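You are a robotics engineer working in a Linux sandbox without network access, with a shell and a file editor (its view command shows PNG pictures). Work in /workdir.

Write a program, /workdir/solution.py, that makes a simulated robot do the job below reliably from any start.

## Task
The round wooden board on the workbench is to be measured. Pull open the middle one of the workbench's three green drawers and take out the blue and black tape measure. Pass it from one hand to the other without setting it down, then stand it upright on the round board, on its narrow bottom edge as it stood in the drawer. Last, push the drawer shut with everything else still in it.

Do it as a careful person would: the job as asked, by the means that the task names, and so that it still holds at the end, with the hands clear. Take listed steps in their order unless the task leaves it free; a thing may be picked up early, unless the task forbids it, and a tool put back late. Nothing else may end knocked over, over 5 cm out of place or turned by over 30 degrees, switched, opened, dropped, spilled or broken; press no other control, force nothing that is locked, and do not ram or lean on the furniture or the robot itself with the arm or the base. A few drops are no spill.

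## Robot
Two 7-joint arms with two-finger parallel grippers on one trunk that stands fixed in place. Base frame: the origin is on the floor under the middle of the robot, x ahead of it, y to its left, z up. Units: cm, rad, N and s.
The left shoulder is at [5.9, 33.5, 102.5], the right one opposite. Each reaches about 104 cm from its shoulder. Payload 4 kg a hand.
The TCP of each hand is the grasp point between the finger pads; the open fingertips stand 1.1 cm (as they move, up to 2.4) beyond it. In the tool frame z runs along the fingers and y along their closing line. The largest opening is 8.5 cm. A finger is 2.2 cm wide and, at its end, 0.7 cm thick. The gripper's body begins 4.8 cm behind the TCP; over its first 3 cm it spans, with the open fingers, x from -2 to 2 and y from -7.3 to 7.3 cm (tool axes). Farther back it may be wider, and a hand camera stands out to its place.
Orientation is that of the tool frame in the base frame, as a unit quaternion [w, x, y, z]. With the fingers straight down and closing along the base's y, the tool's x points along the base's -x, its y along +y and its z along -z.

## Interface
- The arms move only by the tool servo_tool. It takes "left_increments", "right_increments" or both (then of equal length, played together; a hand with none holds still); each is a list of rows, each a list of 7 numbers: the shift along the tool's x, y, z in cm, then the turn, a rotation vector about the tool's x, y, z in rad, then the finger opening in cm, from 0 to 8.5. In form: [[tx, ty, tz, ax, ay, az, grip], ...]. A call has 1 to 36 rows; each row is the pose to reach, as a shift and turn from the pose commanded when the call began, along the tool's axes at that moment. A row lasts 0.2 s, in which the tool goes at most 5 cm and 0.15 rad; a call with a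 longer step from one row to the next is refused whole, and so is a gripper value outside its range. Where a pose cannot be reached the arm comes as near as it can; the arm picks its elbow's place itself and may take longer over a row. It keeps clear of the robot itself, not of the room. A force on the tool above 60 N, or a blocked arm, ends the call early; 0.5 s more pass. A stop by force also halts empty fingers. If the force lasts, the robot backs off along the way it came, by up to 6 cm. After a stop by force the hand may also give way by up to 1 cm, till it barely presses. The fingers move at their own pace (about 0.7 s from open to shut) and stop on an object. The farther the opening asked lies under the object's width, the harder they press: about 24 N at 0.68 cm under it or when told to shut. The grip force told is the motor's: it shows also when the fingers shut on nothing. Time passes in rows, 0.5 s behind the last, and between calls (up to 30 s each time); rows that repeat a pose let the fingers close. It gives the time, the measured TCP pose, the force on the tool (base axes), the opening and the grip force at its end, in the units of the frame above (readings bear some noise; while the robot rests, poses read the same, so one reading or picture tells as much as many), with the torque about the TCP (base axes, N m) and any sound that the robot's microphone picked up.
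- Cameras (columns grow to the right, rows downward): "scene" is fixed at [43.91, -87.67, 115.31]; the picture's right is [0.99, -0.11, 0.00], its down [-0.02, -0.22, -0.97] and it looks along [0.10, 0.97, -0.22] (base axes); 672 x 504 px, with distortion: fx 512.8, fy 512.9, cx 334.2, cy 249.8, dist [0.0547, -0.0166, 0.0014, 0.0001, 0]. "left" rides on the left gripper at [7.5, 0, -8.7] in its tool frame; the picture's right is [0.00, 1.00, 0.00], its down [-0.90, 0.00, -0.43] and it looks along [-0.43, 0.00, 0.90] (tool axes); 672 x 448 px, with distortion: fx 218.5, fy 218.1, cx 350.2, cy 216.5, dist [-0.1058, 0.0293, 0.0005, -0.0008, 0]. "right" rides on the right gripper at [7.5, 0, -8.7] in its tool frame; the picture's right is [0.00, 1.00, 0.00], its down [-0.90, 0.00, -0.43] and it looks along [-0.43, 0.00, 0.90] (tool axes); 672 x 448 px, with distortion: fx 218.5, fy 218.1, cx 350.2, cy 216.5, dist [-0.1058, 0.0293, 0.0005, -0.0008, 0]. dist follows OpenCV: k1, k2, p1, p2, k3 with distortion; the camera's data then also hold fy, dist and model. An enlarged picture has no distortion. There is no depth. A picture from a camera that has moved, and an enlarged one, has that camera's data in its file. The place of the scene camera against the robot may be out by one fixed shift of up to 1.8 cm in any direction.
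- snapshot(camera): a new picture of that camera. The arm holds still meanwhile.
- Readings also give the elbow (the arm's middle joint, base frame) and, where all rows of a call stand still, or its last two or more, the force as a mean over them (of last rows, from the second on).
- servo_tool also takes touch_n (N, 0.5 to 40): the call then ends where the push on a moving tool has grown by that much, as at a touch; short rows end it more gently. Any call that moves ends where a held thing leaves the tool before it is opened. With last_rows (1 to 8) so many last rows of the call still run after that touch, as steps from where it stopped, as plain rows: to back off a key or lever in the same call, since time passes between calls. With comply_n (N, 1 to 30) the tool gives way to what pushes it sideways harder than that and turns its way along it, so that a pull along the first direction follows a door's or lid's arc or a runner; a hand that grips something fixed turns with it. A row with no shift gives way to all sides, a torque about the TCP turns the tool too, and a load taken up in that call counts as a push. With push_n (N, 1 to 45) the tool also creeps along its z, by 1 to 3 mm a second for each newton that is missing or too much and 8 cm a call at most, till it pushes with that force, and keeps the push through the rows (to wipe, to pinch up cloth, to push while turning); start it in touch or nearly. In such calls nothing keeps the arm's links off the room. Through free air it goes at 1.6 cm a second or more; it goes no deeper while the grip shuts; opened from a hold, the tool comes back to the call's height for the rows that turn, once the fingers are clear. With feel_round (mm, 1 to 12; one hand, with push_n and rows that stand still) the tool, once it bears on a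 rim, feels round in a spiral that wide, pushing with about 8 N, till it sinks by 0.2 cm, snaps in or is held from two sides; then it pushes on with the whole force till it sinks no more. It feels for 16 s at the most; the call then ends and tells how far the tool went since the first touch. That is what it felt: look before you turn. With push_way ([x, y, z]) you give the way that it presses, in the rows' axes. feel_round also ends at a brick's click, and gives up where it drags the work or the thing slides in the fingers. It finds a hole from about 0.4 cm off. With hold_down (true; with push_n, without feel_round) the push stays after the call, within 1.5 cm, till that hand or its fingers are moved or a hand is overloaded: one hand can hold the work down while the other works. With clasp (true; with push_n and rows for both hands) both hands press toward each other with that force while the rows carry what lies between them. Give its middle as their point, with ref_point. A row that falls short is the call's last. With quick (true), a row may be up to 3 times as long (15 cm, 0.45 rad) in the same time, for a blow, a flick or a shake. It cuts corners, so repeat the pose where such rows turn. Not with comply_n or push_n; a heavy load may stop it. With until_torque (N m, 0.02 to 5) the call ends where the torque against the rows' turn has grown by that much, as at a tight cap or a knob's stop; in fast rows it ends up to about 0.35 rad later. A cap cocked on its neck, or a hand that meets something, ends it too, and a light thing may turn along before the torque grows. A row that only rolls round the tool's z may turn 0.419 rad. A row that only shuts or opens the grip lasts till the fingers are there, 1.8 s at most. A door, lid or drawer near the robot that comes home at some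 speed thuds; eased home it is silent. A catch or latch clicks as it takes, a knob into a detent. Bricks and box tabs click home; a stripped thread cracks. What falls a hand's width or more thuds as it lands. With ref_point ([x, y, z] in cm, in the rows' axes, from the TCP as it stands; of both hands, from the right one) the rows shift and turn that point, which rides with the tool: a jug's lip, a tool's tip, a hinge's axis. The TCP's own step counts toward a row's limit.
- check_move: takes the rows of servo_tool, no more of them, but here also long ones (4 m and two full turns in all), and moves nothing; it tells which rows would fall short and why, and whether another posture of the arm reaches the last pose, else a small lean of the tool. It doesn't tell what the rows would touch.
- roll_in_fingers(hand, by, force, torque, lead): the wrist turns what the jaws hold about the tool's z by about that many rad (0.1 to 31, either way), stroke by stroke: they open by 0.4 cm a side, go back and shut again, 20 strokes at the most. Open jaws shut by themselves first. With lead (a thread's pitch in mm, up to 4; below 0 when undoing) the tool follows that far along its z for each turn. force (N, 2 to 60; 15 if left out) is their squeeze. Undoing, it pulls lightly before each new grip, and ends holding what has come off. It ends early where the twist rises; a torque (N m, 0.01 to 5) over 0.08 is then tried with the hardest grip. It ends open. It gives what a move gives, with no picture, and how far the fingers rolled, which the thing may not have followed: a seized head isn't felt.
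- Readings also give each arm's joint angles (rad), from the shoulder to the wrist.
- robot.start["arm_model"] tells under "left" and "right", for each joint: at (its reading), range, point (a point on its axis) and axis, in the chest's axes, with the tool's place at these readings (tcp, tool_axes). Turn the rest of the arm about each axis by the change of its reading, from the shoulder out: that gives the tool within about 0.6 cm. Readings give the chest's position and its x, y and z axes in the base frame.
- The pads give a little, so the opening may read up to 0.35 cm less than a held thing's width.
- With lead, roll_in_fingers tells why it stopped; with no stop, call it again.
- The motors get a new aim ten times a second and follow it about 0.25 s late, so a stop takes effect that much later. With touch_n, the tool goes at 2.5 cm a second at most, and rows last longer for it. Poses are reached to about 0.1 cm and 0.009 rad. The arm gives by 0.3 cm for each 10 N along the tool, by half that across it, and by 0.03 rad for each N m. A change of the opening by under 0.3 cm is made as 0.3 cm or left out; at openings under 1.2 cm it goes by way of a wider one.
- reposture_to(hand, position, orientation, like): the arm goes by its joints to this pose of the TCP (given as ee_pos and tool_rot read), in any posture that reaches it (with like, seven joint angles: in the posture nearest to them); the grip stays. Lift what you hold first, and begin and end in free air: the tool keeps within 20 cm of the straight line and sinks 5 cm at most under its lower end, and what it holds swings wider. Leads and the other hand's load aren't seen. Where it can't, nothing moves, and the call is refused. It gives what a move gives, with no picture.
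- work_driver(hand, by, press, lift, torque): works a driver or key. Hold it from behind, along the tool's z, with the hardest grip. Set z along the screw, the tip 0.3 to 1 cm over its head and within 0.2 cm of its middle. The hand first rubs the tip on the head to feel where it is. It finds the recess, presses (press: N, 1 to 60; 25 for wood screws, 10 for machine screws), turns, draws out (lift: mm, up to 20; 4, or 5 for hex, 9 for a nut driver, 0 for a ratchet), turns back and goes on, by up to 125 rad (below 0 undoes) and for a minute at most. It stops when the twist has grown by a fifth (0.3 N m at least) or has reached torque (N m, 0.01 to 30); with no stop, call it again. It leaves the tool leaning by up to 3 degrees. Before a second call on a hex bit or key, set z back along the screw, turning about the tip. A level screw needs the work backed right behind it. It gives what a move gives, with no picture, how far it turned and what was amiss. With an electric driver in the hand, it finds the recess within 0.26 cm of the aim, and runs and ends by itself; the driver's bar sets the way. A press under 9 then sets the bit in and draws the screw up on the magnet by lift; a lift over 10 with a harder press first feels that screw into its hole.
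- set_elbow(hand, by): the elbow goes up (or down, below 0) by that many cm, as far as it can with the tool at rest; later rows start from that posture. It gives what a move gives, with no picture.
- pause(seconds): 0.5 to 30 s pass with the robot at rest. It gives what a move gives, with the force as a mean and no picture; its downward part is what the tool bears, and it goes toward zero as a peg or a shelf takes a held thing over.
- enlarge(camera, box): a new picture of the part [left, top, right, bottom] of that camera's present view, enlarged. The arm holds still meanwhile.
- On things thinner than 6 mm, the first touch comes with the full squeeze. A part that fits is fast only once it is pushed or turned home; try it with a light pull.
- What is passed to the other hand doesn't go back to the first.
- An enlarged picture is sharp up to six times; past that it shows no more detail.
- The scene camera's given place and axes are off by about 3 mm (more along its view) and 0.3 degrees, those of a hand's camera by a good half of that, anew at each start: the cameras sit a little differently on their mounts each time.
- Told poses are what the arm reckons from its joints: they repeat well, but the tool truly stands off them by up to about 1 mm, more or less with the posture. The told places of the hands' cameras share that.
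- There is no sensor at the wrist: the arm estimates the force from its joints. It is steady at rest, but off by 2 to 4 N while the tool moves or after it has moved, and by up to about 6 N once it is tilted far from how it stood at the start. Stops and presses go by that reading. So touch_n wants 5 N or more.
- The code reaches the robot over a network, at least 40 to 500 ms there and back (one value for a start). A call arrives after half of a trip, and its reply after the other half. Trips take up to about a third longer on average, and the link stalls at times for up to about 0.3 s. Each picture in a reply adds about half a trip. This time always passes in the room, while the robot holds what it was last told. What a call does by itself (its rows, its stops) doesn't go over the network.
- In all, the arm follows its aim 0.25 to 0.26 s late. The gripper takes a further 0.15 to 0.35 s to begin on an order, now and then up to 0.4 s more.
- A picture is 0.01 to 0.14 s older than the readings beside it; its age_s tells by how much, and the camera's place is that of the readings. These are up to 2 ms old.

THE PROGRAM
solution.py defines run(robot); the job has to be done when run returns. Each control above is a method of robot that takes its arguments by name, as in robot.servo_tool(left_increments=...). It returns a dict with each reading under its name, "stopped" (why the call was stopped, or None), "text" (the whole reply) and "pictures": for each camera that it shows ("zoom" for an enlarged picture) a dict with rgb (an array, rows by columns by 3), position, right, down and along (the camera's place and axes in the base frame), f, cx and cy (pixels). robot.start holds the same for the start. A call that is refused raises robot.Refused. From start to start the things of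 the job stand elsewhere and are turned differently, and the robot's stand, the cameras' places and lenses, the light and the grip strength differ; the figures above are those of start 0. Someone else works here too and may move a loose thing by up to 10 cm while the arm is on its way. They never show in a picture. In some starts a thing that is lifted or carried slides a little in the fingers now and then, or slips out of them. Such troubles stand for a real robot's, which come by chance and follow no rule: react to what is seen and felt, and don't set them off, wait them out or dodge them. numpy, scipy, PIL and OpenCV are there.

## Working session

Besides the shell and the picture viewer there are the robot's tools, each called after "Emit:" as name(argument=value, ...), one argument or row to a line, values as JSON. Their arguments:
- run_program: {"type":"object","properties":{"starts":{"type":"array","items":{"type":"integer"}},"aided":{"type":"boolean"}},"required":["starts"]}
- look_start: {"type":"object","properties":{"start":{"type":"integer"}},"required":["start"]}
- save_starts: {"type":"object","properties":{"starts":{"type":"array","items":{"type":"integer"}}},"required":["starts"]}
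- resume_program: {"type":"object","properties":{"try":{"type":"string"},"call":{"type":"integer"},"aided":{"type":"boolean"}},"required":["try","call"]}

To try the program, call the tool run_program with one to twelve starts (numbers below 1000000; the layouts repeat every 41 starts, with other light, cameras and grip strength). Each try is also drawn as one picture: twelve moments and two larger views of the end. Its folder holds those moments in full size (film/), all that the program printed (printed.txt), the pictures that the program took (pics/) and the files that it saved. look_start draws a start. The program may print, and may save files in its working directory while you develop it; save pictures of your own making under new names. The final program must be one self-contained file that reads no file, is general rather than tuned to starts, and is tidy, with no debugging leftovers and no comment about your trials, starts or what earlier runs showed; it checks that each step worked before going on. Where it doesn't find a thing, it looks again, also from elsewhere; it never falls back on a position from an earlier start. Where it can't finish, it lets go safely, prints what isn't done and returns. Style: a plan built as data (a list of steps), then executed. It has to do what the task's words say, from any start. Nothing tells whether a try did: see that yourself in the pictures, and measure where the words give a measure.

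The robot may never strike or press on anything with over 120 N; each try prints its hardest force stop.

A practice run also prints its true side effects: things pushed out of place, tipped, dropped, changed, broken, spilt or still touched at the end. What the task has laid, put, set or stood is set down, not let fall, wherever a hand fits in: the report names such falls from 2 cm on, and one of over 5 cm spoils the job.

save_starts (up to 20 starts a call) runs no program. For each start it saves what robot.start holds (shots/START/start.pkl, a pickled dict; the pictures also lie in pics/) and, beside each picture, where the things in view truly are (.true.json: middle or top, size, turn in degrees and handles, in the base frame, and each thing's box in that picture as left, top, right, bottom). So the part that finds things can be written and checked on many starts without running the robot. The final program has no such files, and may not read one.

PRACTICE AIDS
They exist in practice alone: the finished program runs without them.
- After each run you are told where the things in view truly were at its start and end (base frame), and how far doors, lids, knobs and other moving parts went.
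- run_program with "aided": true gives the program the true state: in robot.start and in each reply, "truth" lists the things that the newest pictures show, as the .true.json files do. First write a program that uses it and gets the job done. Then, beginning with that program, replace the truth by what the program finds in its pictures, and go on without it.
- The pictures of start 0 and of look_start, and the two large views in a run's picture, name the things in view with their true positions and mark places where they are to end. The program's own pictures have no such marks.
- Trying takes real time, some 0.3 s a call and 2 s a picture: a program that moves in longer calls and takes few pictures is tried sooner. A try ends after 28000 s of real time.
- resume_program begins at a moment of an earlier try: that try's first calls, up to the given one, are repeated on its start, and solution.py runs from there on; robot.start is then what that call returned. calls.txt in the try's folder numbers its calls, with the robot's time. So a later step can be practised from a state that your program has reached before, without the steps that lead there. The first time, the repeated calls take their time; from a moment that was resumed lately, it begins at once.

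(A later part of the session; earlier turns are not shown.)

```bash
cd /workdir; cat dev/e_job.py
```

```text
# ---------------------------------------------------------------- grips on the tape measure

Grasp = namedtuple("Grasp", "flaw hover entry opening width")

PAD = level_grid(np.linspace(-1, 1, 7), np.linspace(-1.3, FINGERTIP - 0.1, 12), 0).reshape(-1, 3)[:, [0, 2, 1]]
HOVER = 8
NUDGING = 3.0  # opening of fingers that press on a lying tape measure
CARRY_HEIGHT = BOARD_TOP + TAPE_FOOT + 2.6  # low, so that a slip does little harm
OFF_BOARD = BOARD_RADIUS + 5
GIVING_TILTS, REACHING_TILTS, STANDING_TILTS = (0, 15, 30), (0, 15, 30, 45, 60), (0, -30, -60)
REACH = 98


def is_upright(tape):
    return tape[2, 2] > 0.9


def aloft(tape):
    return raised(tape, CARRY_HEIGHT - tape[2, 3])


def face_grip(x, z, tilt):
    """A grip on the two faces in the tape frame: from above, tilted toward +x, with the camera on that side."""
    return pose((x, 0, z)) @ turn(Y, tilt) @ aimed((0, 0, 0), -Z, X)


def squaring(grip):
    """The turn of the tape frame about its z that brings the camera of a gripping hand to the +x side."""
    return turn(Z, -heading_of(grip[:3, 0]))


def squared(grip):
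    return squaring(grip) @ grip


def centred(hold):
    """How the tape measure sits in the tool frame once the closing fingers have set it straight between them."""
    axis = hold[:3, np.abs(hold[1, :3]).argmax()]
    straighten = Rotation.from_rotvec(np.cross(axis, Y * np.sign(axis[1]))).as_matrix()
    return pose(hold[:3, 3] * (1, 0, 1), straighten @ hold[:3, :3])


def pad_cover(grip):
    """The share of a finger pad that lies on the reel."""
    return ramp(np.linalg.norm(carry(grip, PAD)[:, [0, 2]], axis=1), REEL_RADIUS + 0.5, REEL_RADIUS - 0.3).mean()


def hand_points(opening):
    return np.vstack([fingers(round(opening, 1)).points, PALM.points])


def headroom(points, obstacles, margin):
    """How far points have to rise to be over all the boxes beside and below them."""
    rise = 0.0
    for frame, boxes in obstacles:
        x, y, z = carry(inv(frame), points).T
        for low, high in boxes:
            over = (x > low[0] - margin) & (x < high[0] + margin) & (y > low[1] - margin) & (y < high[1] + margin)
            rise = max(rise, high[2] + margin - z[over].min(initial=np.inf))
    return rise


def from_above(tape, flaw, entry, opening, width):
    """The grasp that comes down square to the plane that the tape measure rests on."""
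    axis = tape[:3, np.abs(tape[2, :3]).argmax()]
    return Grasp(flaw, pose(HOVER * axis * np.sign(axis[2])) @ entry, entry, opening, width)


def face_grasp(tape, about, tilt, lean, obstacles):
    """The best grasp on the faces of a standing tape measure for a hand that comes straight down; None if there is none."""
    spots = [(0.5, 2.6), (1.1, 2.6)] if tilt in GIVING_TILTS else [carry(turn(Y, tilt), (2.6 if tilt > 0 else 1.8) * Z)[::2]]
    gap_pairs = [(0.8, 0.8), (0.5, 0.5)] if lean else product((0.9, 0.5, 0.3, 0.1), repeat=2)
    grasps = []
    for (x, z), gaps, margin in product(spots, gap_pairs, (0.5, 0.25, 0.05)):
        opening = TAPE_WIDTH + sum(gaps)
        entry = tape @ turn(Z, about) @ pose((0, (gaps[0] - gaps[1]) / 2, 2)) @ turn(X, lean) @ face_grip(x, z - 2, tilt)
        rise = headroom(carry(entry, hand_points(opening)), obstacles, margin)
        cover = pad_cover(face_grip(x, z + rise, tilt))
        tightness = sum(0.15 / (room + 0.1) for room in (*gaps, margin)) + 0.5 * abs(gaps[0] - gaps[1]) + abs(lean) / 4
        if cover > 0.1:
            flaw = 8 * ramp(cover, 0.5, 0) ** 2 + tightness + 0.6 * (0.5 - x) * (tilt in GIVING_TILTS)
            grasps.append(from_above(tape, flaw, raised(entry, rise), opening, TAPE_WIDTH))
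    return min(grasps, key=lambda grasp: grasp.flaw, default=None)


def end_grasps(tape, obstacles):
    """Grasps on the front and the back of the tape measure, standing or lying, that leave its bottom edge free."""
    for about, tilt in product((90, -90), (30, 45, 55, 65, 72, 80)):
        entry = tape @ pose((0.12, 0, 0)) @ turn(Z, about) @ face_grip(-0.6, -1.0, -tilt)
        rise = headroom(carry(entry, hand_points(WIDE_OPEN)), obstacles, 0.2)
        if entry[2, 2] < -0.55 and rise < 1.6:
            yield from_above(tape, 1.5 + rise + abs(tilt - 65) / 20, raised(entry, rise), WIDE_OPEN, TAPE_LENGTH)


def leeway(poses, opening, obstacles):
    """How near a hand comes to the obstacles at any of these poses."""
    points = carry(np.array(poses), hand_points(opening)[::2])
    return min(box_distance(carry(inv(frame), points), boxes).min() for frame, boxes in obstacles)


def sliding_grasps(tape, shift, obstacles):
    """Grasps on the front and the back of a standing tape measure, by which it can be slid along on its support."""
    for about, tilt, aside, z in product((90, -90), (0, -4, 4, -8, 8, -13, 13, -20, 20), (0, -0.6, 0.6), (1.5, 2.0)):
        entry = tape @ pose((0.12, aside, 0)) @ turn(Y, tilt) @ turn(Z, about) @ face_grip(0, z, 0)
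        way = [backed(T, back) for T in (entry, shift @ entry) for back in range(0, 13, 2)]
        room = leeway(way, WIDE_OPEN, obstacles)
        if room > 0.15:
            flaw = 0.5 / room + abs(tilt) / 15 + abs(aside) + z
            yield Grasp(flaw, backed(entry, 12), entry, WIDE_OPEN, TAPE_LENGTH - 0.2)


def nudges(place, target, spin, obstacles):
    """Costs and poses for fingertips on a lying tape measure that slide it to a target, then turn it by up to a spin."""
    for heading, lean, share in product(range(0, 360, 30), (0, 25, 50), (1, 0.7, 0.4, 0)):
        tips = backed(face_grip(0, TAPE_WIDTH / 2, -lean), FINGERTIP)
        stops = [(place, 0), *((target, part * share * spin) for part in (0, 0.33, 0.67, 1))]
        poses = [flat(*point[:2], heading + angle, place[2]) @ tips for point, angle in stops]
        if leeway(poses, NUDGING, obstacles) > 0.3:
            yield lean / 25 + (1 - share) * abs(spin) / 15, poses


def side_grip(held_by):
    """The second hand's grip in the tape frame: from -x, clear of the first hand and of the board to come; or None."""
    first, second = fingers(TAPE_WIDTH + 1.6), hand_points(6.0)[::2]
    spots = product(np.arange(-4.2, -1.1, 0.3), np.arange(-1.5, 0.7, 0.3), (54, 60, 66, 72))
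    grips = sorted((face_grip(x, z, -tilt) for x, z, tilt in spots), key=lambda grip: grip[2, 2] - pad_cover(grip))
    for room, grip in product((0.6, 0.25), grips):
        points = carry(grip, second)
        if pad_cover(grip) > room / 2 + 0.05 and points[:, 2].min() > room - TAPE_FOOT:
            points = carry(inv(held_by), np.vstack([points, carry(grip, fingers(TAPE_WIDTH).points)]))
            if first.distance(points).min() > room and PALM.distance(points).min() > 2 * room:
                return grip
    return None


# ---------------------------------------------------------------- the job

class Job:
    """What is known of the room, and the steps that change it. A step that failed can be called again."""

    def __init__(self, robot):
        self.body = Body(robot)
        self.first_views = [self.body.view(robot.start["pictures"][camera], camera) for camera in (*HANDS, "scene")]
        self.bench = self.drawer = self.board = self.tape = None
        self.giver = self.taker = self.meeting = None
        self.hold = None  # the tape measure's pose in the tool frame of the hand that has it
        self.tries = dict.fromkeys(HANDS, 0)

    # ------------------------------------------------------------ knowing where things are

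    def pulled(self):
        return -(inv(self.bench) @ self.drawer)[0, 3]

    def put_drawer(self, frame):
        self.drawer = frame
        self.body.obstacles["drawer"] = (frame, [DRAWER_BULK])

    def drawer_middle(self):
        return carry(self.drawer, (20, 0, DRAWER_FLOOR + 3))

    def supports(self, point):
        """The planes, as poses under a point, that a thing there may rest on; at the board's rim it may lean."""
        x, y, _ = carry(inv(self.bench), point)
        outside = level_distance(point, self.board) - BOARD_RADIUS
        levels = {BOARD_TOP: outside < 2,
                  BENCH_TOP: outside > 0 and x > BENCH_EDGE and -44 < y < 55,
                  DRAWER_FLOOR: 4 - self.pulled() < x < BENCH_EDGE and abs(y) < 18}
        rim = flat(*self.board[:2], heading_of(point - self.board), BOARD_TOP) @ pose(BOARD_RADIUS * X)
        leaning = [rim @ turn(Y, 20) @ pose(outside * X)] if -2 < outside < 5 else []
        return [pose((*point[:2], level)) for level, there in levels.items() if there] + leaning

    def lies(self):
        return self.tape is not None and not is_upright(self.tape)

    def holds(self, hand):
        """Whether a hand has the tape measure; shut fingers are given time to close."""
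        return hand is not None and self.body.orders[hand] == 0 and self.body.grip(hand, 0) > TAPE_WIDTH - 0.6

    def look_at(self, hands, target, distance, aside=0):
        """Bring a hand's camera to bear on a point; gives that hand and its view."""
        options = []
        for hand, heading, pitch in product(hands, (0, -30, 30), (90, 70, 50)):
            tool = turn(Z, heading_of(self.bench[:3, 0]) + aside + heading) @ turn(Y, pitch) @ aimed((0, 0, 0), X, -Z)
            tool[:3, 3] = target - carry(tool @ CAMERA, distance * Z)
            options.append(Option(hand, abs(heading) / 30 + (90 - pitch) / 15, [tool]))
        for hand in hands:
            self.body.rise(hand)
        hand = self.body.begin(options).hand
        if self.body.orders[hand] != WIDE_OPEN:
            self.body.grip(hand, WIDE_OPEN)
        return hand, self.body.look(hand)

    def see_drawer(self, view, span):
        frame = fit_marks([view], self.drawer, DRAWER_MARKS, span, 1)
        seen = marks_show([view], frame, DRAWER_MARKS) > 0.35
        if seen:
            self.put_drawer(frame)
        return seen

    def see_board(self, view, least_share, about=None):
        """Look for the board where it was, or anywhere about a point; enlarging helps where the wood is overexposed."""
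        near = self.board if about is None else None
        board = sight_board(view, self.bench, least_share, near)
        if board is None:
            view = self.body.look_closer(view, near if about is None else about, 20)
            board = view and sight_board(view, self.bench, least_share, near)
        if board is not None:
            self.board = board
        return board is not None

    def see_tape(self, view, expected=None):
        view.hide(carry(self.drawer, list(product(*zip(*box)))) for box in DRAWER_RIMS)
        self.tape = sight_tape(view, self.supports, expected)
        return self.tape is not None

    def see_hold(self, hand, views):
        """Measure how the tape measure sits in a hand; gives how far that is from what was thought (cm, rad)."""
        before, self.hold = self.hold, fit_held(views, self.body.pose(hand), self.hold)
        return gap(before, self.hold)

    def find_bench(self):
        views = self.first_views
        for about in (0, 25, -50, None):
            bench = sight_bench(views)
            if bench is not None:
                bench = fit_marks(views[:2], bench, BENCH_MARKS, 1.5, 18)
                shown = [marks_show(views[:2], bench, rows) > 0.2 for rows in HANDLE_MARKS]
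                if shown[0] and any(shown[1:]):
                    self.bench = bench
                    self.body.wood = {hand: bench_warmth(view, bench) for hand, view in zip(HANDS, views)}
                    self.body.obstacles["bench"] = (bench, BENCH + BENCH_CLUTTER + NEIGHBOURS)
                    return self.put_drawer(bench)
            if about is not None:
                for hand in HANDS:
                    self.body.probe(hand, raised(self.body.pose(hand), 2) @ turn(Z, about) @ turn(Y, -6), FREE)
                views = [self.body.look(camera) for camera in (*HANDS, "scene")]
        raise Failed("the workbench with its three drawers is not to be seen")

    def find_board(self, hands=HANDS):
        looks = [(hands, (36, -12)), *product(zip(hands), ((25, -8), (40, 25), (40, -35)))]
        for lookers, (x, y) in looks:
            target = carry(self.bench, (x, y, BENCH_TOP))
            with suppress(Blocked):
                if self.see_board(self.look_at(lookers, target, 48)[1], 0.5, target):
                    return
        raise Failed("the round board is not to be seen")

    def find_tape(self, hands, near):
        """Look for the tape measure: near a point, then in the drawer from three sides, then over the bench."""
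        places = [] if near is None else [(carry(plane, 3 * Z), 0) for plane in self.supports(near)[:1]]
        places += [(self.drawer_middle(), aside) for aside in (0, 40, -40)]
        places += [(carry(self.bench, (x, y, BENCH_TOP)), 0) for x in (18, 38) for y in (0, -30, 30)]
        for place, aside in places:
            with suppress(Blocked):
                view = self.look_at(hands, place, 33, aside)[1]
                self.see_board(view, 0.4)
                if self.see_tape(view, near):
                    return
        raise Failed("the tape measure is not to be seen")

    # ------------------------------------------------------------ the drawer

    def handle_grip(self, pulled, pitch, camera_side, slant):
        level = aimed((0, 0, 0), X, camera_side * Y)
        return backed(self.bench @ pose((-pulled, 0, HANDLE_HEIGHT)) @ turn(Y, pitch) @ level @ turn(Y, slant), 0.5)

    def off_handle(self, grip):
        """A pose in free air over the handle, farther back where the bench is near."""
        inward = (inv(self.bench) @ grip)[0, 3]
        return raised(pose(-np.interp(inward, (-20, 0), (0, 7)) * self.bench[:3, 0]) @ backed(grip, 4.5), 9)

    def sliding(self, first, middle, last):
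        return [self.off_handle(first), backed(first, 4.5), first, middle, last, backed(last, 4.5), self.off_handle(last)]

    def handle_options(self, end, penalty=0.0):
        """Ways to move the drawer by its handle; the hand is pitched down less near the bench's overhanging top."""
        options = []
        stops = (self.pulled(), np.clip(8, *sorted((self.pulled(), end))), end)
        for hand, pitch, side, slant in product(HANDS, (45, 58), (1, -1), (0, -18, 18)):
            grips = [self.handle_grip(stop, np.interp(stop, (8, 20), (35, pitch)), side, slant) for stop in stops]
            if box_distance(carry(np.array(grips), hand_points(3.4)), TRUNK).min() > 2.5:
                options.append(Option(hand, penalty + abs(slant) / 25, self.sliding(*grips), end))
        return options

    def panel_options(self, end, penalty=0.0):
        """Ways to move the open drawer by the top of its front, for where the handle is too near the trunk."""
        options = []
        for hand, y, side in product(HANDS, (0, -8, 8), (1, -1)):
            grips = [self.bench @ aimed((PANEL_MIDDLE - stop, y, PANEL_TOP + 0.4), -Z, side * Y)
                     for stop in np.linspace(self.pulled(), end, 3)]
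            options.append(Option(hand, penalty + abs(y) / 16, self.sliding(*grips), end))
< truncated lines 294-459 >
...PEN)
        body.move(hand, backed(body.pose(hand), 12), CAREFUL)
        self.see_tape(body.look(hand), self.tape[:3, 3])
        body.move(hand, lifted)
        return True

    def nudge(self, hand):
        """With the fingertips, slide a lying tape measure into the open and turn it so that this hand can stand it up."""
        body, place = self.body, self.tape[:3, 3]
        _, y, z = carry(inv(self.drawer), place)
        if z < PANEL_TOP:
            target = carry(self.drawer, (14.3, np.clip(y, -8, 8), z))
            facing = -np.sign(y) * self.drawer[:3, 1]
        else:
            target = place if level_distance(place, self.board) < BOARD_RADIUS - 2 else self.free_spots(place)[0]
            facing = body.arms[hand].shoulder - target
        spin = (heading_of(facing) - heading_of(self.tape[:3, 2]) + 180) % 360 - 180
        over = max(CARRY_HEIGHT - z, HOVER)
        _, first, *way, _ = body.begin([Option(hand, cost, [raised(poses[0], over), *poses, raised(poses[-1], over)])
                                            for cost, poses in nudges(place, target, spin, self.walls())]).poses
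        body.orders[hand] = NUDGING
        body.move(hand, raised(first, 2.5), CAREFUL)
        self.tape = None
        if body.probe(hand, raised(first, -1.5), 0.12, touch_n=6) > 0.3:
            for goal in way:
                body.probe(hand, raised(goal, (body.pose(hand) - goal)[2, 3]), CAREFUL, push_n=10,
                           push_way=(-body.pose(hand)[2, :3]).tolist())
        body.probe(hand, raised(body.pose(hand), over), CARRYING)
        self.find_tape([hand], target)

    def carry(self, hand, goal, pace=CARRYING):
        """Move a hand that has the tape measure, and make sure that it keeps it."""
        for _ in range(3):
            arrived = self.body.probe(hand, goal, pace) < 1.2 and not self.body.readings["stopped"]
            if not (arrived and self.body.opening(hand) > TAPE_WIDTH - 0.6 or self.holds(hand)):
                raise Failed(f"the tape measure slipped from the {hand} hand")
            if arrived:
                return
        raise Failed(f"the {hand} hand did not get through with the tape measure")

    def bring(self, hand, spot, short_by=0):
        """Carry the tape measure upright to over a spot, or that far short of it and facing it; gives its pose there."""
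        grip = squared(inv(self.hold))
        options = [Option(hand, level_distance(carry(over, short_by * X), spot) / 10, [over @ grip, stand @ grip], over)
                   for over, stand in self.ways_to(hand, self.body.pose(hand) @ self.hold, spot, short_by)]
        over = self.body.choose(options, straight=True)[0].option.detail
        self.carry(hand, over @ grip)
        return over

    def set_down(self, hand, over):
        """Set the tape measure straight at a pose aloft, lower it till it is borne, let go and look at it."""
        body = self.body
        start = over @ squared(inv(self.hold))
        start[2, 3] = body.pose(hand)[2, 3]
        self.carry(hand, start, CAREFUL)
        left = body.probe(hand, raised(start, -7), 0.12, touch_n=6)
        if left > 6:  # The force reading may jump as the arm sets off.
            left = body.probe(hand, raised(start, -7), 0.12, touch_n=6)
        if not self.holds(hand) or left < 0.3:
            body.probe(hand, start, CAREFUL)
            raise Failed("the tape measure did not come to rest where it should")
        body.grip(hand, min(body.opening(hand) + 2.8, WIDE_OPEN))
        body.probe(hand, backed(body.pose(hand), 6), CAREFUL)
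        body.orders[hand] = WIDE_OPEN
        body.probe(hand, raised(backed(body.pose(hand), 6), 6), FREE)
        view = body.look(hand)
        self.see_board(view, 0.4)
        if not self.see_tape(view, over[:3, 3]):
            self.find_tape([hand], over[:3, 3])

    # ------------------------------------------------------------ the tape measure's way to the board

    def meetings(self):
        """The best poses of the tape measure for the pass, low over the bench, each with its cost for the taker."""
        body, side = self.body, 1 if self.giver == "left" else -1
        give, take = face_grip(1, 2.6, 10), face_grip(-2.1, -0.6, -66)
        places = []
        for y, heading, lean in product(range(-48, 49, 12), (15, 40, 65, 90), (0, 22, 44)):
            point = carry(self.bench, (10, y, CARRY_HEIGHT))
            place = pose(point) @ turn(Z, side * heading) @ turn(X, -side * lean)
            cost = body.comfort(self.giver, place @ give) + lean / 60 + (90 - heading) / 60
            if np.isfinite(cost) and level_distance(point, self.board) > OFF_BOARD:
                cost += (level_distance(point, self.tape[:3, 3]) + level_distance(point, self.board)) / 50
                places.append((cost + body.comfort(self.taker, place @ take), place))
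        places = sorted(places, key=lambda each: each[0])[:12]
        options = [Option(self.taker, cost, [backed(place @ take, 13), place @ take, aloft(stand) @ take], index)
                   for index, (cost, place) in enumerate(places) for stand in self.standing_poses(self.taker, self.board)[1:3]]
        costs = {route.option.detail: route.cost for route in body.routes(self.taker, options, shared=0)[::-1]}
        return sorted(((cost, places[index][1]) for index, cost in costs.items()), key=lambda each: each[0])[:6]

    def choose_hands(self):
        """The giver is near the tape measure and not often blocked; the taker reaches the board."""
        def distance(hand, point):
            return level_distance(point, self.body.arms[hand].shoulder)

        self.giver = min(HANDS, key=lambda hand: (distance(OTHER[hand], self.board) > REACH, self.tries[hand] + max(
            distance(hand, self.tape[:3, 3]) / 72, distance(OTHER[hand], self.board) / 97)))
        self.taker = OTHER[self.giver]

    def last_place(self, hand):
        """Where the tape measure was last had or seen."""
        return None if hand is None or self.hold is None else self.body.pose(hand)[:3, 3]

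    def put_aside(self, hand):
        """Stand what a hand has on the bare bench."""
        place = self.body.pose(hand)[:3, 3]
        self.body.make_way(OTHER[hand], [place])
        self.set_down(hand, self.bring(hand, self.free_spots(place)[0]))

    def stand_afresh(self):
        """With the better placed hand, stand a fallen tape measure on the bench so that the giver can take it by its faces."""
        body, giver, place = self.body, self.giver, self.tape[:3, 3]
        hand = min(HANDS, key=lambda hand: level_distance(place, body.arms[hand].shoulder) / 10
                   + min([20, *(body.comfort(hand, grasp.hover) for grasp in self.end_grasps())]))
        grips = [turn(Z, about) @ face_grip(1, 2.6, tilt) for about in (90, -90) for tilt in (15, 45)]
        goals = [(min(body.comfort(giver, raised(stand @ grip, HOVER)) for grip in grips)
                  + body.comfort(hand, stand @ face_grip(0, 0, -55)) + level_distance(spot, place) / 30, aloft(stand))
                 for spot in self.free_spots(place)[:4] for stand in self.standing_poses(hand, spot, range(-90, 91, 30))]
        self.giver, self.taker = hand, OTHER[hand]
        body.make_way(self.taker, [place, carry(self.bench, (10, 0, 0))])
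        goal = self.pick_up(hand, self.end_grasps, sorted(goals, key=lambda goal: goal[0])[:5])
        self.carry(hand, goal @ squared(inv(self.hold)))
        self.set_down(hand, goal)
        self.tries[giver] = 0

    def take_tape(self):
        body, trouble = self.body, Failed("the tape measure could not be gripped")
        for _ in range(5):
            if self.holds(self.giver):
                if body.opening(self.giver) < TAPE_WIDTH + 1:
                    rise = max(0, CARRY_HEIGHT - (body.pose(self.giver) @ self.hold)[2, 3])
                    return self.carry(self.giver, raised(body.pose(self.giver), rise))
                self.put_aside(self.giver)
            if self.tape is None:
                if self.giver:
                    body.make_way(self.taker, [body.pose(self.giver)[:3, 3]])
                self.find_tape([self.giver] if self.giver else HANDS, self.last_place(self.giver))
            self.choose_hands()
            giver, on_bench = self.giver, self.tape[2, 3] > BENCH_TOP
            try:
                if self.lies() or on_bench and self.tries[giver] % 2:
                    self.stand_afresh()
                    continue
                body.make_way(self.taker, [self.tape[:3, 3], carry(self.bench, (10, 0, 0))])
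                if not self.make_room(giver):
                    tilts = REACHING_TILTS if on_bench else GIVING_TILTS
                    self.meeting = self.pick_up(giver, lambda: self.face_grasps(tilts), self.meetings())
                    return
            except Blocked as blocked:
                self.tries[giver] += 1
                trouble = blocked
                if self.lies():
                    self.nudge(self.giver)
            except Moved:
                continue
        raise trouble

    def pass_tape(self):
        body = self.body
        if not self.holds(self.taker):
            if not self.holds(self.giver):
                self.take_tape()
            self.meet()
        body.grip(self.giver, TAPE_WIDTH + 1.6)
        passed = body.opening(self.taker) > TAPE_WIDTH - 0.6
        body.probe(self.giver, backed(body.pose(self.giver), 9), CARRYING)
        if not passed:
            raise Failed("the second hand did not keep the tape measure")

    def second_grip(self):
        """The taker's grip on the tape measure as the giver has it; without room for one the giver starts afresh."""
        grip = side_grip(squared(inv(self.hold)))
        if grip is None:
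            self.put_aside(self.giver)
            raise Failed("there was no room for the second hand on the tape measure")
        return grip

    def meet(self):
        """Hold the tape measure out and close the second hand on it."""
        body, giver, taker = self.body, self.giver, self.taker
        self.carry(giver, self.meeting @ squared(inv(self.hold)))
        grip = self.second_grip()
        body.orders[taker] = WIDE_OPEN
        body.begin([Option(taker, 0, [backed(self.meeting @ grip, 13), self.meeting @ grip, short @ grip, stand @ grip])
                    for short, stand in self.ways_to(taker, self.meeting, self.board, OFF_BOARD)], shared=2)
        for _ in range(2):
            if np.all(self.see_hold(giver, [body.look(taker), body.look(giver)]) < (0.8, 0.15)):
                break
            self.carry(giver, self.meeting @ squared(inv(self.hold)), CAREFUL)
        if not self.holds(giver):
            raise Failed(f"the tape measure slipped from the {giver} hand")
        tape = body.pose(giver) @ self.hold
        take = tape @ inv(squaring(inv(self.hold))) @ self.second_grip()
        body.orders[taker] = 6.0
        body.move(taker, backed(take, 6), CARRYING)
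        if body.probe(taker, take, 0.4, touch_n=8) > 0.6 or abs(body.grip(taker, 0) - TAPE_WIDTH) > 0.5:
            body.grip(taker, 6.0)
            body.probe(taker, backed(take, 13), CARRYING)
            raise Failed("the second hand missed the tape measure")
        self.hold = inv(body.pose(taker)) @ tape

    def on_board(self):
        return is_upright(self.tape) and level_distance(self.tape[:3, 3], self.board) < BOARD_RADIUS - 4

    def stand_tape(self):
        body, hand = self.body, self.taker
        body.make_way(self.giver, [self.board, body.pose(hand)[:3, 3]])
        for _ in range(4):
            if self.holds(hand):
                self.set_down(hand, self.aim_at_board())
            if self.tape is None:
                self.find_tape([hand], self.last_place(hand))
            if self.on_board():
                return
            try:
                self.pick_up(hand, lambda: self.face_grasps(STANDING_TILTS) + self.end_grasps(),
                             [(0, aloft(stand)) for stand in self.standing_poses(hand, self.board)])
            except Moved:
                continue
            except Blocked:
                if not self.lies():
                    raise
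                self.nudge(hand)
        raise Failed("the tape measure does not stand on the board")

    def aim_at_board(self):
        """Bring the tape measure over the middle of the board as it lies now; gives the pose to set it down from.

        One that has slid so far down in the fingers that it might catch the rim stays short of the board.
        """
        body, hand = self.body, self.taker
        over = self.bring(hand, self.board, OFF_BOARD)
        view, tool = body.look(hand), body.pose(hand)
        hold = fit_held([view], tool, self.hold)
        if (tool @ hold)[2, 3] < CARRY_HEIGHT - 1.2:
            self.hold = hold
            return over
        if not self.see_board(view, 0.15):
            with suppress(Failed):
                self.find_board([self.giver])
            body.make_way(self.giver, [self.board, tool[:3, 3]])
        for _ in range(2):
            over = self.bring(hand, self.board)
            view = body.look(hand)
            self.see_board(view, 0.04)
            if level_distance(self.board, over[:3, 3]) < 2.5:
                break
        self.see_hold(hand, [view])
        return over

    def clear_hands(self):
        for hand in HANDS:
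            self.body.make_way(hand, [self.board, self.drawer[:3, 3]])

    def let_go(self):
        """Put down whatever is still held."""
        for hand in HANDS:
            if self.holds(hand):
                if self.holds(OTHER[hand]):
                    self.body.grip(hand, TAPE_WIDTH + 1.6)
                    self.body.probe(hand, backed(self.body.pose(hand), 9), CARRYING)
                else:
                    self.put_aside(hand)


PLAN = [
    ("find the workbench", Job.find_bench),
    ("find the round board", Job.find_board),
    ("pull the middle drawer open", Job.open_drawer),
    ("open it as far as is needed", Job.open_wider),
    ("take the tape measure out", Job.take_tape),
    ("pass it to the other hand", Job.pass_tape),
    ("stand it on the round board", Job.stand_tape),
    ("move the hands away", Job.clear_hands),
    ("push the drawer shut", Job.shut_drawer),
    ("clear the hands", Job.clear_hands),
]
ATTEMPTS = 6


def run(robot):
    job = Job(robot)
    for number, (name, step) in enumerate(PLAN):
        job.body.least_margin = MARGIN
        for _ in range(ATTEMPTS):
            try:
                step(job)
                break
            except (Failed, robot.Refused) as trouble:
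                print(f"{name}: {trouble}")
                if isinstance(trouble, Blocked):
                    job.body.least_margin /= 3
        else:
            with suppress(Failed, robot.Refused):
                job.let_go()
            print("Not done:", "; ".join(name for name, _ in PLAN[number:]))
            return
    print("Done.")
```

```bash
cd /workdir; sed -n 290,462p dev/e_job.py
```

```text
        for hand, y, side in product(HANDS, (0, -8, 8), (1, -1)):
            grips = [self.bench @ aimed((PANEL_MIDDLE - stop, y, PANEL_TOP + 0.4), -Z, side * Y)
                     for stop in np.linspace(self.pulled(), end, 3)]
            options.append(Option(hand, penalty + abs(y) / 16, self.sliding(*grips), end))
        return options

    def widest(self):
        """How far the drawer may come out and stay clear of the trunk."""
        return max(end for end in range(31) if box_distance(
            carry(self.bench @ pose((-end, 0, 0)), DRAWER_FRONT), TRUNK).min() > 1.5)

    def slide_drawer(self, options):
        """Take hold of the drawer, draw or ease it to where the best option ends and let go; gives the hand."""
        body, start, inward = self.body, self.drawer, self.bench[:3, 0]
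        hand, _, (_, before, first, middle, last, _, _), end = body.begin(options)
        body.orders[hand] = 3.4
        body.move(hand, before, CARRYING)
        gripped = body.probe(hand, first, 0.5, touch_n=10) < 0.8 and 0.5 < body.grip(hand, 0) < 2.2
        if gripped:
            for goal in (middle, last if end else pose(-1.2 * inward) @ last):
                if body.probe(hand, goal, 1.0) > 1.5:
                    break
            else:
                if not end:
                    body.probe(hand, pose(1.6 * inward) @ last, 0.065, touch_n=14)
            self.put_drawer(start @ pose(((body.pose(hand) - first)[:3, 3] @ inward, 0, 0)))
            gripped = body.opening(hand) > 0.5
        body.grip(hand, 3.2)
        released = body.pose(hand)
        body.probe(hand, backed(released, 4.5), CAREFUL)
        body.probe(hand, self.off_handle(released), FREE)
        if not gripped:
            span = 2 + abs(self.pulled() + (inv(self.bench) @ start)[0, 3])
            self.put_drawer(fit_marks([body.look(hand)], self.drawer, HANDLE_MARKS[0], span, 1))
            raise Failed("the fingers missed or lost the drawer")
        return hand

    def look_into_drawer(self, hand):
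        self.body.make_way(OTHER[hand], [self.drawer_middle()])
        for aside, span in ((0, 1.5), (30, 30), (-30, 30)):
            view = self.look_at([hand], self.drawer_middle(), 33, aside)[1]
            if self.see_drawer(view, span):
                break
        if self.pulled() < 19:
            raise Failed("the drawer is not open")
        self.see_tape(view)

    def open_drawer(self):
        options = []
        for end in range(self.widest(), 20, -1):
            if len(options) < 60:
                options += self.handle_options(end, (30 - end) / 3)
        self.look_into_drawer(self.slide_drawer(options))

    def open_wider(self):
        """Draw the drawer out farther if the tape measure is near or under the bench's top."""
        covered = self.tape is None or carry(inv(self.bench), self.tape[:3, 3])[0] > -7
        if covered and self.pulled() < self.widest() - 2:
            with suppress(Blocked):
                self.look_into_drawer(self.slide_drawer(self.panel_options(self.widest())))

    def shut_drawer(self):
        for _ in range(2):
            self.slide_drawer(self.handle_options(0) + (self.panel_options(16, 4) if self.pulled() > 19 else []))
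            if self.pulled() < 0.7:
                return
        raise Failed("the drawer is not shut")

    # ------------------------------------------------------------ picking up and setting down

    def standing_poses(self, hand, spot, asides=(0, -15, 15, -30, 30, -45, 45)):
        """Poses for the tape measure upright on a spot, its +x turned away from this hand's shoulder."""
        shoulder = self.body.arms[hand].shoulder
        short = np.clip(level_distance(spot, shoulder) - (REACH - 3), 0, 5)
        middle = flat(*spot[:2], heading_of(spot - shoulder), spot[2] + TAPE_FOOT) @ pose(-short * X)
        return [middle @ turn(Z, aside) for aside in asides]

    def ways_to(self, hand, tape, spot, short_by):
        """Pairs of poses for the tape measure: aloft on its way to a spot, that far short of it, and standing on it."""
        back = (tape[:3, 3] - spot) * (1, 1, 0)
        back *= short_by / max(np.linalg.norm(back), short_by, 1)
        return [(aloft(pose(back) @ stand), stand) for stand in self.standing_poses(hand, spot)]

    def free_spots(self, near):
        """Places on the bare strip along the bench's front edge, the nearest first."""
        spots = carry(self.bench, [(8, y, BENCH_TOP) for y in range(-25, 46, 10)])
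        spots = spots[level_distance(spots, self.board) > BOARD_RADIUS + 7]
        return spots[level_distance(spots, near).argsort()]

    def walls(self):
        board = [(flat(*self.board[:2], heading), [BOARD_STRIP]) for heading in range(0, 180, 30)]
        return [(self.bench, BENCH[:1]), (self.drawer, DRAWER_RIMS), *board]

    def face_grasps(self, tilts):
        styles = product((0, 180), tilts, (0, -5, 5, -10, 10)) if is_upright(self.tape) else []
        obstacles = [*self.walls(), (self.drawer, [DRAWER_CONTENTS])]
        return list(filter(None, (face_grasp(self.tape, *style, obstacles) for style in styles)))

    def end_grasps(self):
        return list(end_grasps(self.tape, self.walls()))

    def grip_tape(self, hand, find_grasps, ways_on):
        """Close a hand on the tape measure, after a last look at it from close by.

        ways_on(grasp, lifted) gives the options that may follow a grasp. Gives the grasp, a pose in free air over it
        and the detail of the chosen option.
        """
        body, expected, options = self.body, self.tape, []
        grasps = sorted(find_grasps(), key=lambda grasp: grasp.flaw + body.comfort(hand, grasp.hover))
        for grasp, back in product(grasps[:6], (0, 25)):
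            rise = max(CARRY_HEIGHT - expected[2, 3] - (grasp.hover - grasp.entry)[2, 3], 1)
            lifted = body.leaned_back(hand, raised(grasp.hover, rise), back)
            options += [Option(hand, cost + grasp.flaw + back / 25, [lifted, grasp.hover, grasp.entry, *poses], detail)
                        for cost, poses, detail in ways_on(grasp, lifted)]
        _, _, (lifted, hover, planned, *_), detail = body.begin(options)
        body.orders[hand] = WIDE_OPEN
        body.move(hand, hover)
        seen = self.see_tape(body.look(hand), expected[:3, 3])
        grasps = [grasp for grasp in (find_grasps() if seen else []) if np.all(gap(grasp.entry, planned) < (2.5, 0.35))]
        if not grasps or is_upright(self.tape) != is_upright(expected):
            body.move(hand, lifted)
            raise Moved("the tape measure is not where it was seen")
        grasp = min(grasps, key=lambda grasp: grasp.flaw + 8 * gap(grasp.entry, planned)[1])
        body.orders[hand] = grasp.opening
        body.move(hand, grasp.hover, CAREFUL)
        body.move(hand, pose((grasp.hover + grasp.entry)[:3, 3] / 2, grasp.entry[:3, :3]), CAREFUL)
        tape, self.tape = self.tape, None
        if body.probe(hand, grasp.entry, 0.3, touch_n=8) > 0.5 or abs(body.grip(hand, 0) - grasp.width) > 0.6:
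            body.grip(hand, grasp.opening)
            body.move(hand, grasp.hover, CAREFUL)
            body.move(hand, lifted)
            raise Failed("the fingers missed the tape measure")
        self.hold = centred(inv(grasp.entry) @ tape)
        return grasp, lifted, detail

    def pick_up(self, hand, find_grasps, goals):
        """Lift the tape measure with a grip that suits one of the (cost, pose) goals; gives that goal's pose."""
        def ways_on(grasp, lifted):
            grip = squared(inv(centred(inv(grasp.entry) @ self.tape)))
            lifted = raised(lifted, climb_needed - (lifted - grasp.entry)[2, 3])
            for (cost, goal), spin in product(goals, (0,) if grasp.width == TAPE_WIDTH else (0, 110, -110)):
                spun = pose(lifted[:3, 3], (turn(Z, spin) @ lifted)[:3, :3])
                poses = [raised(grasp.entry, min(climb_needed, HOVER)), lifted, spun, goal @ grip, backed(goal @ grip, 9)]
                yield cost + abs(spin) / 200, poses, (lifted, spun, goal)

        climb_needed = CARRY_HEIGHT - self.tape[2, 3]
        grasp, _, turns = self.grip_tape(hand, find_grasps, ways_on)
        self.carry(hand, raised(grasp.entry, min(climb_needed, HOVER)), CAREFUL)
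        for T in turns[:2]:
            if np.any(gap(self.body.pose(hand), T) > (0.7, 0.1)):
                self.carry(hand, T)
        return turns[2]

    def make_room(self, hand):
        """Slide the standing tape measure off the drawer's walls where a finger has no room; tells whether it did."""
        body = self.body
        x, y, z = carry(inv(self.drawer), self.tape[:3, 3])
        way = np.clip((x, y), (10, -11), (np.inf, 11)) - (x, y)
        flaw = min((grasp.flaw for grasp in self.face_grasps(GIVING_TILTS)), default=np.inf)
        if z > PANEL_TOP or np.linalg.norm(way) < 0.8 or flaw + self.tries[hand] < 3:
            return False
        shift = pose(self.drawer[:3, :2] @ way)
        try:
            grasp, lifted, _ = self.grip_tape(hand, lambda: sliding_grasps(self.tape, shift, self.walls()),
                                              lambda grasp, _: [(0, [shift @ grasp.entry, shift @ grasp.hover], None)])
        except Blocked:
            return False
        body.probe(hand, shift @ grasp.entry, 0.2, touch_n=12)
        self.tape = body.pose(hand) @ self.hold
        body.grip(hand, WIDE_OPEN)
        body.move(hand, backed(body.pose(hand), 12), CAREFUL)
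        self.see_tape(body.look(hand), self.tape[:3, 3])
        body.move(hand, lifted)
```

```bash
cd /workdir; cat dev/a_head.py dev/b_shapes.py
```

```text
"""Take the tape measure from the middle drawer, pass it to the other hand, stand it on the round board, shut the drawer.

Lengths are in cm. The bench frame has its origin on the floor under the shut middle drawer's handle, x into the
bench and y along it to the left. The tape frame has its origin in the middle of the reel, x toward the blade's hook,
y across the case and z up.
"""
from collections import namedtuple
from contextlib import suppress
from functools import lru_cache
from itertools import product

import cv2
import numpy as np
from scipy.ndimage import map_coordinates
from scipy.optimize import minimize
from scipy.spatial import ConvexHull
from scipy.spatial.distance import cdist
from scipy.spatial.transform import Rotation

HANDS = ("left", "right")
OTHER = {"left": "right", "right": "left"}
X, Y, Z = np.eye(3)


class Failed(Exception):
    """A step that could not be done."""


class Blocked(Failed):
    """There is no clear way for an arm."""


class Moved(Failed):
    """A thing is no longer where it was seen."""


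# ---------------------------------------------------------------- poses (4 x 4 matrices)

def unit(v):
    v = np.asarray(v, float)
    return v / np.linalg.norm(v, axis=-1, keepdims=True)


def pose(position=(0, 0, 0), axes=None):
    T = np.eye(4)
    T[:3, 3] = position
    if axes is not None:
        T[:3, :3] = axes
    return T


def turn(axis, degrees):
    return pose(axes=Rotation.from_rotvec(np.radians(degrees) * np.asarray(axis, float)).as_matrix())


def aimed(position, z, x):
    """The pose with this z axis and its x axis as near to the given one as it can be."""
    z = unit(z)
    x = unit(np.asarray(x, float) - z * np.dot(x, z))
    return pose(position, np.column_stack([x, np.cross(z, x), z]))


def flat(x, y, heading, z=0.0):
    return pose((x, y, z)) @ turn(Z, heading)


def heading_of(v):
    return float(np.degrees(np.arctan2(v[1], v[0])))


def inv(T):
    return np.linalg.inv(T)


def carry(T, points):
    return np.asarray(points, float) @ np.swapaxes(T[..., :3, :3], -1, -2) + (
        T[:3, 3] if T.ndim == 2 else T[..., None, :3, 3])


def backed(T, distance):
    return T @ pose((0, 0, -distance))


def raised(T, height):
    return pose((0, 0, height)) @ T


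def as_row(T):
    """The shift and the rotation vector of one pose or of many."""
    return np.concatenate([T[..., :3, 3], Rotation.from_matrix(T[..., :3, :3]).as_rotvec()], -1)


def from_rows(rows):
    T = np.tile(np.eye(4), (len(rows), 1, 1))
    T[:, :3, 3], T[:, :3, :3] = rows[:, :3], Rotation.from_rotvec(rows[:, 3:]).as_matrix()
    return T


def gap(A, B):
    """Distance and angle (rad) between two poses."""
    return np.linalg.norm(as_row(inv(A) @ B).reshape(2, 3), axis=1)


def level_distance(a, b):
    return np.linalg.norm(np.subtract(a, b)[..., :2], axis=-1)


def box_distance(points, boxes):
    """Signed distance of points (..., 3) to the nearest of the boxes, each given as (low corner, high corner)."""
    nearest = np.full(points.shape[:-1], np.inf)
    for low, high in boxes:
        d = np.maximum(np.subtract(low, points), points - high)
        nearest = np.minimum(nearest, np.linalg.norm(np.maximum(d, 0), axis=-1) + np.minimum(d.max(-1), 0))
    return nearest


# ---------------------------------------------------------------- the arms

ARM_BALLS = 11
HAND_BALLS = np.array([(0, 0, -10), (0, 4, -6), (0, -4, -6), (0, 3, -0.5), (0, -3, -0.5), (7, 0, -10.5), (5, 0, -15)])
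BALL_RADII = np.array([5.2] * ARM_BALLS + [4.5, 3.5, 3.5, 3, 3, 3, 4.5])


class Arm:
    """The kinematics of one arm, worked out for many postures at once."""

    def __init__(self, start, hand):
        model = start["arm_model"][hand]
        chest = pose(start["chest position"], np.array(start["chest axes"]).T)
        self.low, self.high = np.array(model["range"]).T
        self.points = carry(chest, model["point"])
        self.axes = unit(np.array(model["axis"]) @ chest[:3, :3].T)
        self.tool = chest @ aimed(model["tcp"], model["tool_axes"][2], model["tool_axes"][0])
        self.tool, self.points, self.axes = (a[0] for a in self.forward(-np.array([model["at"]])))
        self.signs = np.sign(self.axes.sum(1))
        self.shoulder = self.points[1]
        self.upper, self.fore = np.linalg.norm(self.points[[3, 5]] - self.points[[1, 3]], axis=1)
        self.hand = np.linalg.norm(self.tool[:3, 3] - self.points[5])

    def forward(self, q):
        """Tool poses, joint places and joint axes for the joint angles q (n, 7)."""
        T = np.tile(np.eye(4), (len(q), 1, 1))
        points, axes = np.empty((2, len(q), 7, 3))
        for i, (point, axis) in enumerate(zip(self.points, self.axes)):
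            R = T[:, :3, :3]
            points[:, i], axes[:, i] = R @ point + T[:, :3, 3], R @ axis
            K = np.cross(np.eye(3), axis)
            angle = q[:, i, None, None]
            T[:, :3, :3] = R @ (np.eye(3) + np.sin(angle) * K + (1 - np.cos(angle)) * (K @ K))
            T[:, :3, 3] = points[:, i] - T[:, :3, :3] @ point
        return T @ self.tool, points, axes

    def approach(self, q, goals, rounds):
        """Move each posture toward its goal pose with the least joint motion; also gives the miss that is left (m, rad)."""
        for left in range(rounds, -1, -1):
            T, points, axes = self.forward(q)
            D = goals[:, :3, :3] @ T[:, :3, :3].transpose(0, 2, 1)
            twist = np.column_stack([D[:, 2, 1] - D[:, 1, 2], D[:, 0, 2] - D[:, 2, 0], D[:, 1, 0] - D[:, 0, 1]]) / 2
            miss = np.hstack([(goals[:, :3, 3] - T[:, :3, 3]) / 100, twist])
            if not left:
                return q, np.linalg.norm(miss, axis=1)
            Jt = np.concatenate([np.cross(axes, T[:, None, :3, 3] - points) / 100, axes], 2)
            step = (Jt @ np.linalg.solve(Jt.transpose(0, 2, 1) @ Jt + 1e-4 * np.eye(6), miss[..., None]))[..., 0]
            q = q + step / np.maximum(1, np.abs(step).max(1, keepdims=True) / 0.5)

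    def postures(self, goal, swivels=np.arange(-75, 76, 15)):
        """Postures that reach a pose with the elbow swung by these angles from its highest place, wrist either way."""
        line = goal[:3, 3] - goal[:3, 2] * self.hand - self.shoulder
        span = np.linalg.norm(line)
        if not abs(self.upper - self.fore) + 5 < span < self.upper + self.fore - 0.5:
            return np.empty((0, 7))
        lift = np.arccos((self.upper ** 2 + span ** 2 - self.fore ** 2) / (2 * self.upper * span))
        bend = np.arccos((span ** 2 - self.upper ** 2 - self.fore ** 2) / (2 * self.upper * self.fore))
        base = Rotation.from_matrix(aimed((0, 0, 0), line, -Z)[:3, :3])
        upper = base * Rotation.from_euler("ZY", [(np.radians(s), -lift) for s in swivels])
        fore = upper * Rotation.from_euler("Y", bend)
        wrist = (fore.inv() * Rotation.from_matrix(goal[:3, :3] @ self.tool[:3, :3].T)).as_euler("ZYZ")
        arm = np.column_stack([upper.as_euler("ZYZ"), np.full(len(swivels), bend)])
        q = np.vstack([np.hstack([arm, wrist]), np.hstack([arm, wrist * (1, -1, 1) + (np.pi, 0, np.pi)])]) * self.signs
        q, miss = self.approach((q + np.pi) % (2 * np.pi) - np.pi, np.tile(goal, (len(q), 1, 1)), 4)
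        return q[(miss < 2e-3) & (self.slack(q) > 0.05)]

    def slack(self, q):
        return np.minimum(q - self.low, self.high - q).min(-1)

    def balls(self, q):
        """The middles of balls that cover the arm and the hand."""
        T, points, _ = self.forward(q)
        shoulder, elbow, wrist, palm = points[:, 1], points[:, 3], points[:, 5], carry(T, [(0, 0, -17)])[:, 0]
        links = [np.linspace(shoulder, elbow, 6, axis=1)[:, 2:], np.linspace(elbow, wrist, 6, axis=1)[:, 1:],
                 np.linspace(wrist, palm, 3, axis=1)[:, 1:]]
        return np.concatenate([*links, carry(T, HAND_BALLS)], 1)


# ---------------------------------------------------------------- shapes of the furniture, the hands and the tape measure

BENCH_TOP, BENCH_EDGE, BENCH_HALF = 85.0, 0.7, 65.0
HANDLE_HEIGHT, HANDLE_SPACING = 72.5, 37.2
DRAWER_FLOOR, DRAWER_RIM, PANEL_TOP, PANEL_MIDDLE = 68.6, 77.3, 80.0, 4.3
BOARD_RADIUS, BOARD_TOP = 9.9, 87.0
BOARD_STRIP = ((-9.7, -2.6, BENCH_TOP), (9.7, 2.6, BOARD_TOP))
BENCH = [((BENCH_EDGE, -BENCH_HALF, 81), (70, BENCH_HALF, BENCH_TOP)), ((3.4, -58, 0), (70, 58, 81))]
DRAWER_RIMS = [((3.4, -18.5, 75.5), (5.2, 18.5, PANEL_TOP)), ((5.2, -17.1, 75.5), (6.2, 17.1, DRAWER_RIM)),
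               ((5.2, 15.9, 75.5), (38, 17.1, DRAWER_RIM)), ((5.2, -17.1, 75.5), (38, -15.9, DRAWER_RIM))]
DRAWER_FRONT = np.vstack([np.linspace((3.4, -18.5, 70), (3.4, 18.5, 70), 20), [(0, -5.5, 70), (0, 5.5, 70)]])
DRAWER_BULK = ((-0.6, -18.5, 66), (38, 18.5, PANEL_TOP))
DRAWER_CONTENTS = ((6.2, -15.9, DRAWER_FLOOR), (38, 15.9, 72.0))
BENCH_CLUTTER = [((18, -BENCH_HALF, BENCH_TOP), (70, -33, 94)), ((24, 10, BENCH_TOP), (70, BENCH_HALF, 93)),
                 ((9, -33, BENCH_TOP), (52, 10, BOARD_TOP)), ((52, -BENCH_HALF, BENCH_TOP), (70, BENCH_HALF, 102))]
NEIGHBOURS = [((-90, 69, 0), (70, 130, 121)), ((-130, -170, 0), (70, -112, 190))]
TRUNK = [((-16, -45, 0), (16, 45, 74)), ((-9, -3, 74), (-3, 3, 175)),
         ((1.4, 29, 74), (10.4, 38, 98)), ((1.4, -38, 74), (10.4, -29, 98))]

CAMERA = aimed((7.5, 0, -8.7), (-0.431, 0, 0.902), Y)
FINGERTIP = 2.3
TAPE_WIDTH, TAPE_LENGTH, TAPE_FOOT, REEL_RADIUS = 3.2, 7.15, 3.4, 2.7
TAPE_OUTLINE = [(-3.1, -3.4), (3.4, -3.4), (3.7, -3.1), (3.7, -0.8), (3.4, 0.8), (2.95, 2.0), (2.1, 2.8), (1.2, 3.2),
                (0, 3.3), (-1.1, 3.1), (-2.15, 2.5), (-2.95, 1.6), (-3.35, 0.3), (-3.45, -0.9), (-3.45, -3.0)]


def prism(outline, axis, low, high):
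    """The corners of a convex outline drawn out along one axis."""
    return np.vstack([np.insert(np.array(outline, float), axis, end, axis=1) for end in (low, high)])


def rectangle(left, right, bottom, top):
    return [(left, bottom), (right, bottom), (right, top), (left, top)]


def circle(radius, corners):
    angles = np.arange(corners) * 2 * np.pi / corners
    return radius * np.column_stack([np.cos(angles), np.sin(angles)])


class Solid:
    """A body made of prisms, with points along all their edges."""

    def __init__(self, parts):
        self.parts = parts
        self.planes = [np.unique(ConvexHull(part).equations.round(5), axis=0) for part in parts]
        edges = []
        for part in parts:
            near, far = np.split(part, 2)
            edges += [*zip(near, far), *zip(near, np.roll(near, 1, 0)), *zip(far, np.roll(far, 1, 0))]
        self.points = np.vstack([np.linspace(a, b, int(np.linalg.norm(b - a) / 0.45) + 1, endpoint=False)
                                 for a, b in edges])

    def distance(self, points):
        return np.min([(points @ planes[:, :3].T + planes[:, 3]).max(-1) for planes in self.planes], axis=0)


@lru_cache(maxsize=None)
def fingers(opening):
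    """The two fingers with their links, in the tool frame."""
    y = opening / 2
    z = np.sqrt(5.75 ** 2 - (y - 0.57) ** 2) - 4.4
    knuckle = (6.2 + 0.17 * y, -6.9 - 0.45 * y)
    parts = [prism([(y, z + 1.05), (y + 0.65, z + 1.05), (y + 1.1, z + 0.3), (y + 1.1, z - 2.7), (y, z - 2.7)], 0, -1.15, 1.15),
             prism([(y, z - 2.7), (y + 1.15, z - 2.7), (y + 2.95, z - 3.7), (y + 3.2, z - 4.5), (y, z - 4.5)], 0, -1.55, 1.55),
             prism([(y, z - 4.5), (y + 3.2, z - 4.5), knuckle, (knuckle[0] - 0.4, -9.5), (0.8, -9.5), (0.8, -7.5)], 0, -1.95, 1.95)]
    return Solid(parts + [part * (1, -1, 1) for part in parts])


PALM = Solid([prism([(-2.2, -4.8), (2.2, -4.8), (4.0, -8), (3.7, -10.2), (-3.7, -10.2), (-4.0, -8)], 0, -1.5, 1.5),
              prism(circle(3.9, 10), 2, -22, -10.2),
              prism(rectangle(-5.3, -3.1, -12.1, -8.3), 1, -1.7, 1.7),
              prism([(6.35, -9.4), (8.7, -8.4), (9.75, -10.6), (7.6, -11.6), (3.5, -12.8), (3.5, -11.4)], 1, -1.3, 1.3),
              prism(rectangle(3.3, 7.8, -16.6, -13.8), 1, -4.5, 4.5)])

CASE = prism(TAPE_OUTLINE, 1, -1.5, 1.5)
REELS = {side: prism(circle(REEL_RADIUS, 20), 1, 1.5 * side, 1.6 * side) for side in (-1, 1)}
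BADGES = {-1: prism(rectangle(-2.0, 2.0, -1.2, 1.15), 1, -1.6, -1.61),
          1: prism(rectangle(-1.1, 1.1, -2.1, 2.3), 1, 1.6, 1.65)}
BUTTON = prism([(1.45, 3.1), (1.6, 3.4), (2.05, 3.35), (2.9, 2.5), (2.85, 2.15)], 1, -0.65, 0.65)
```

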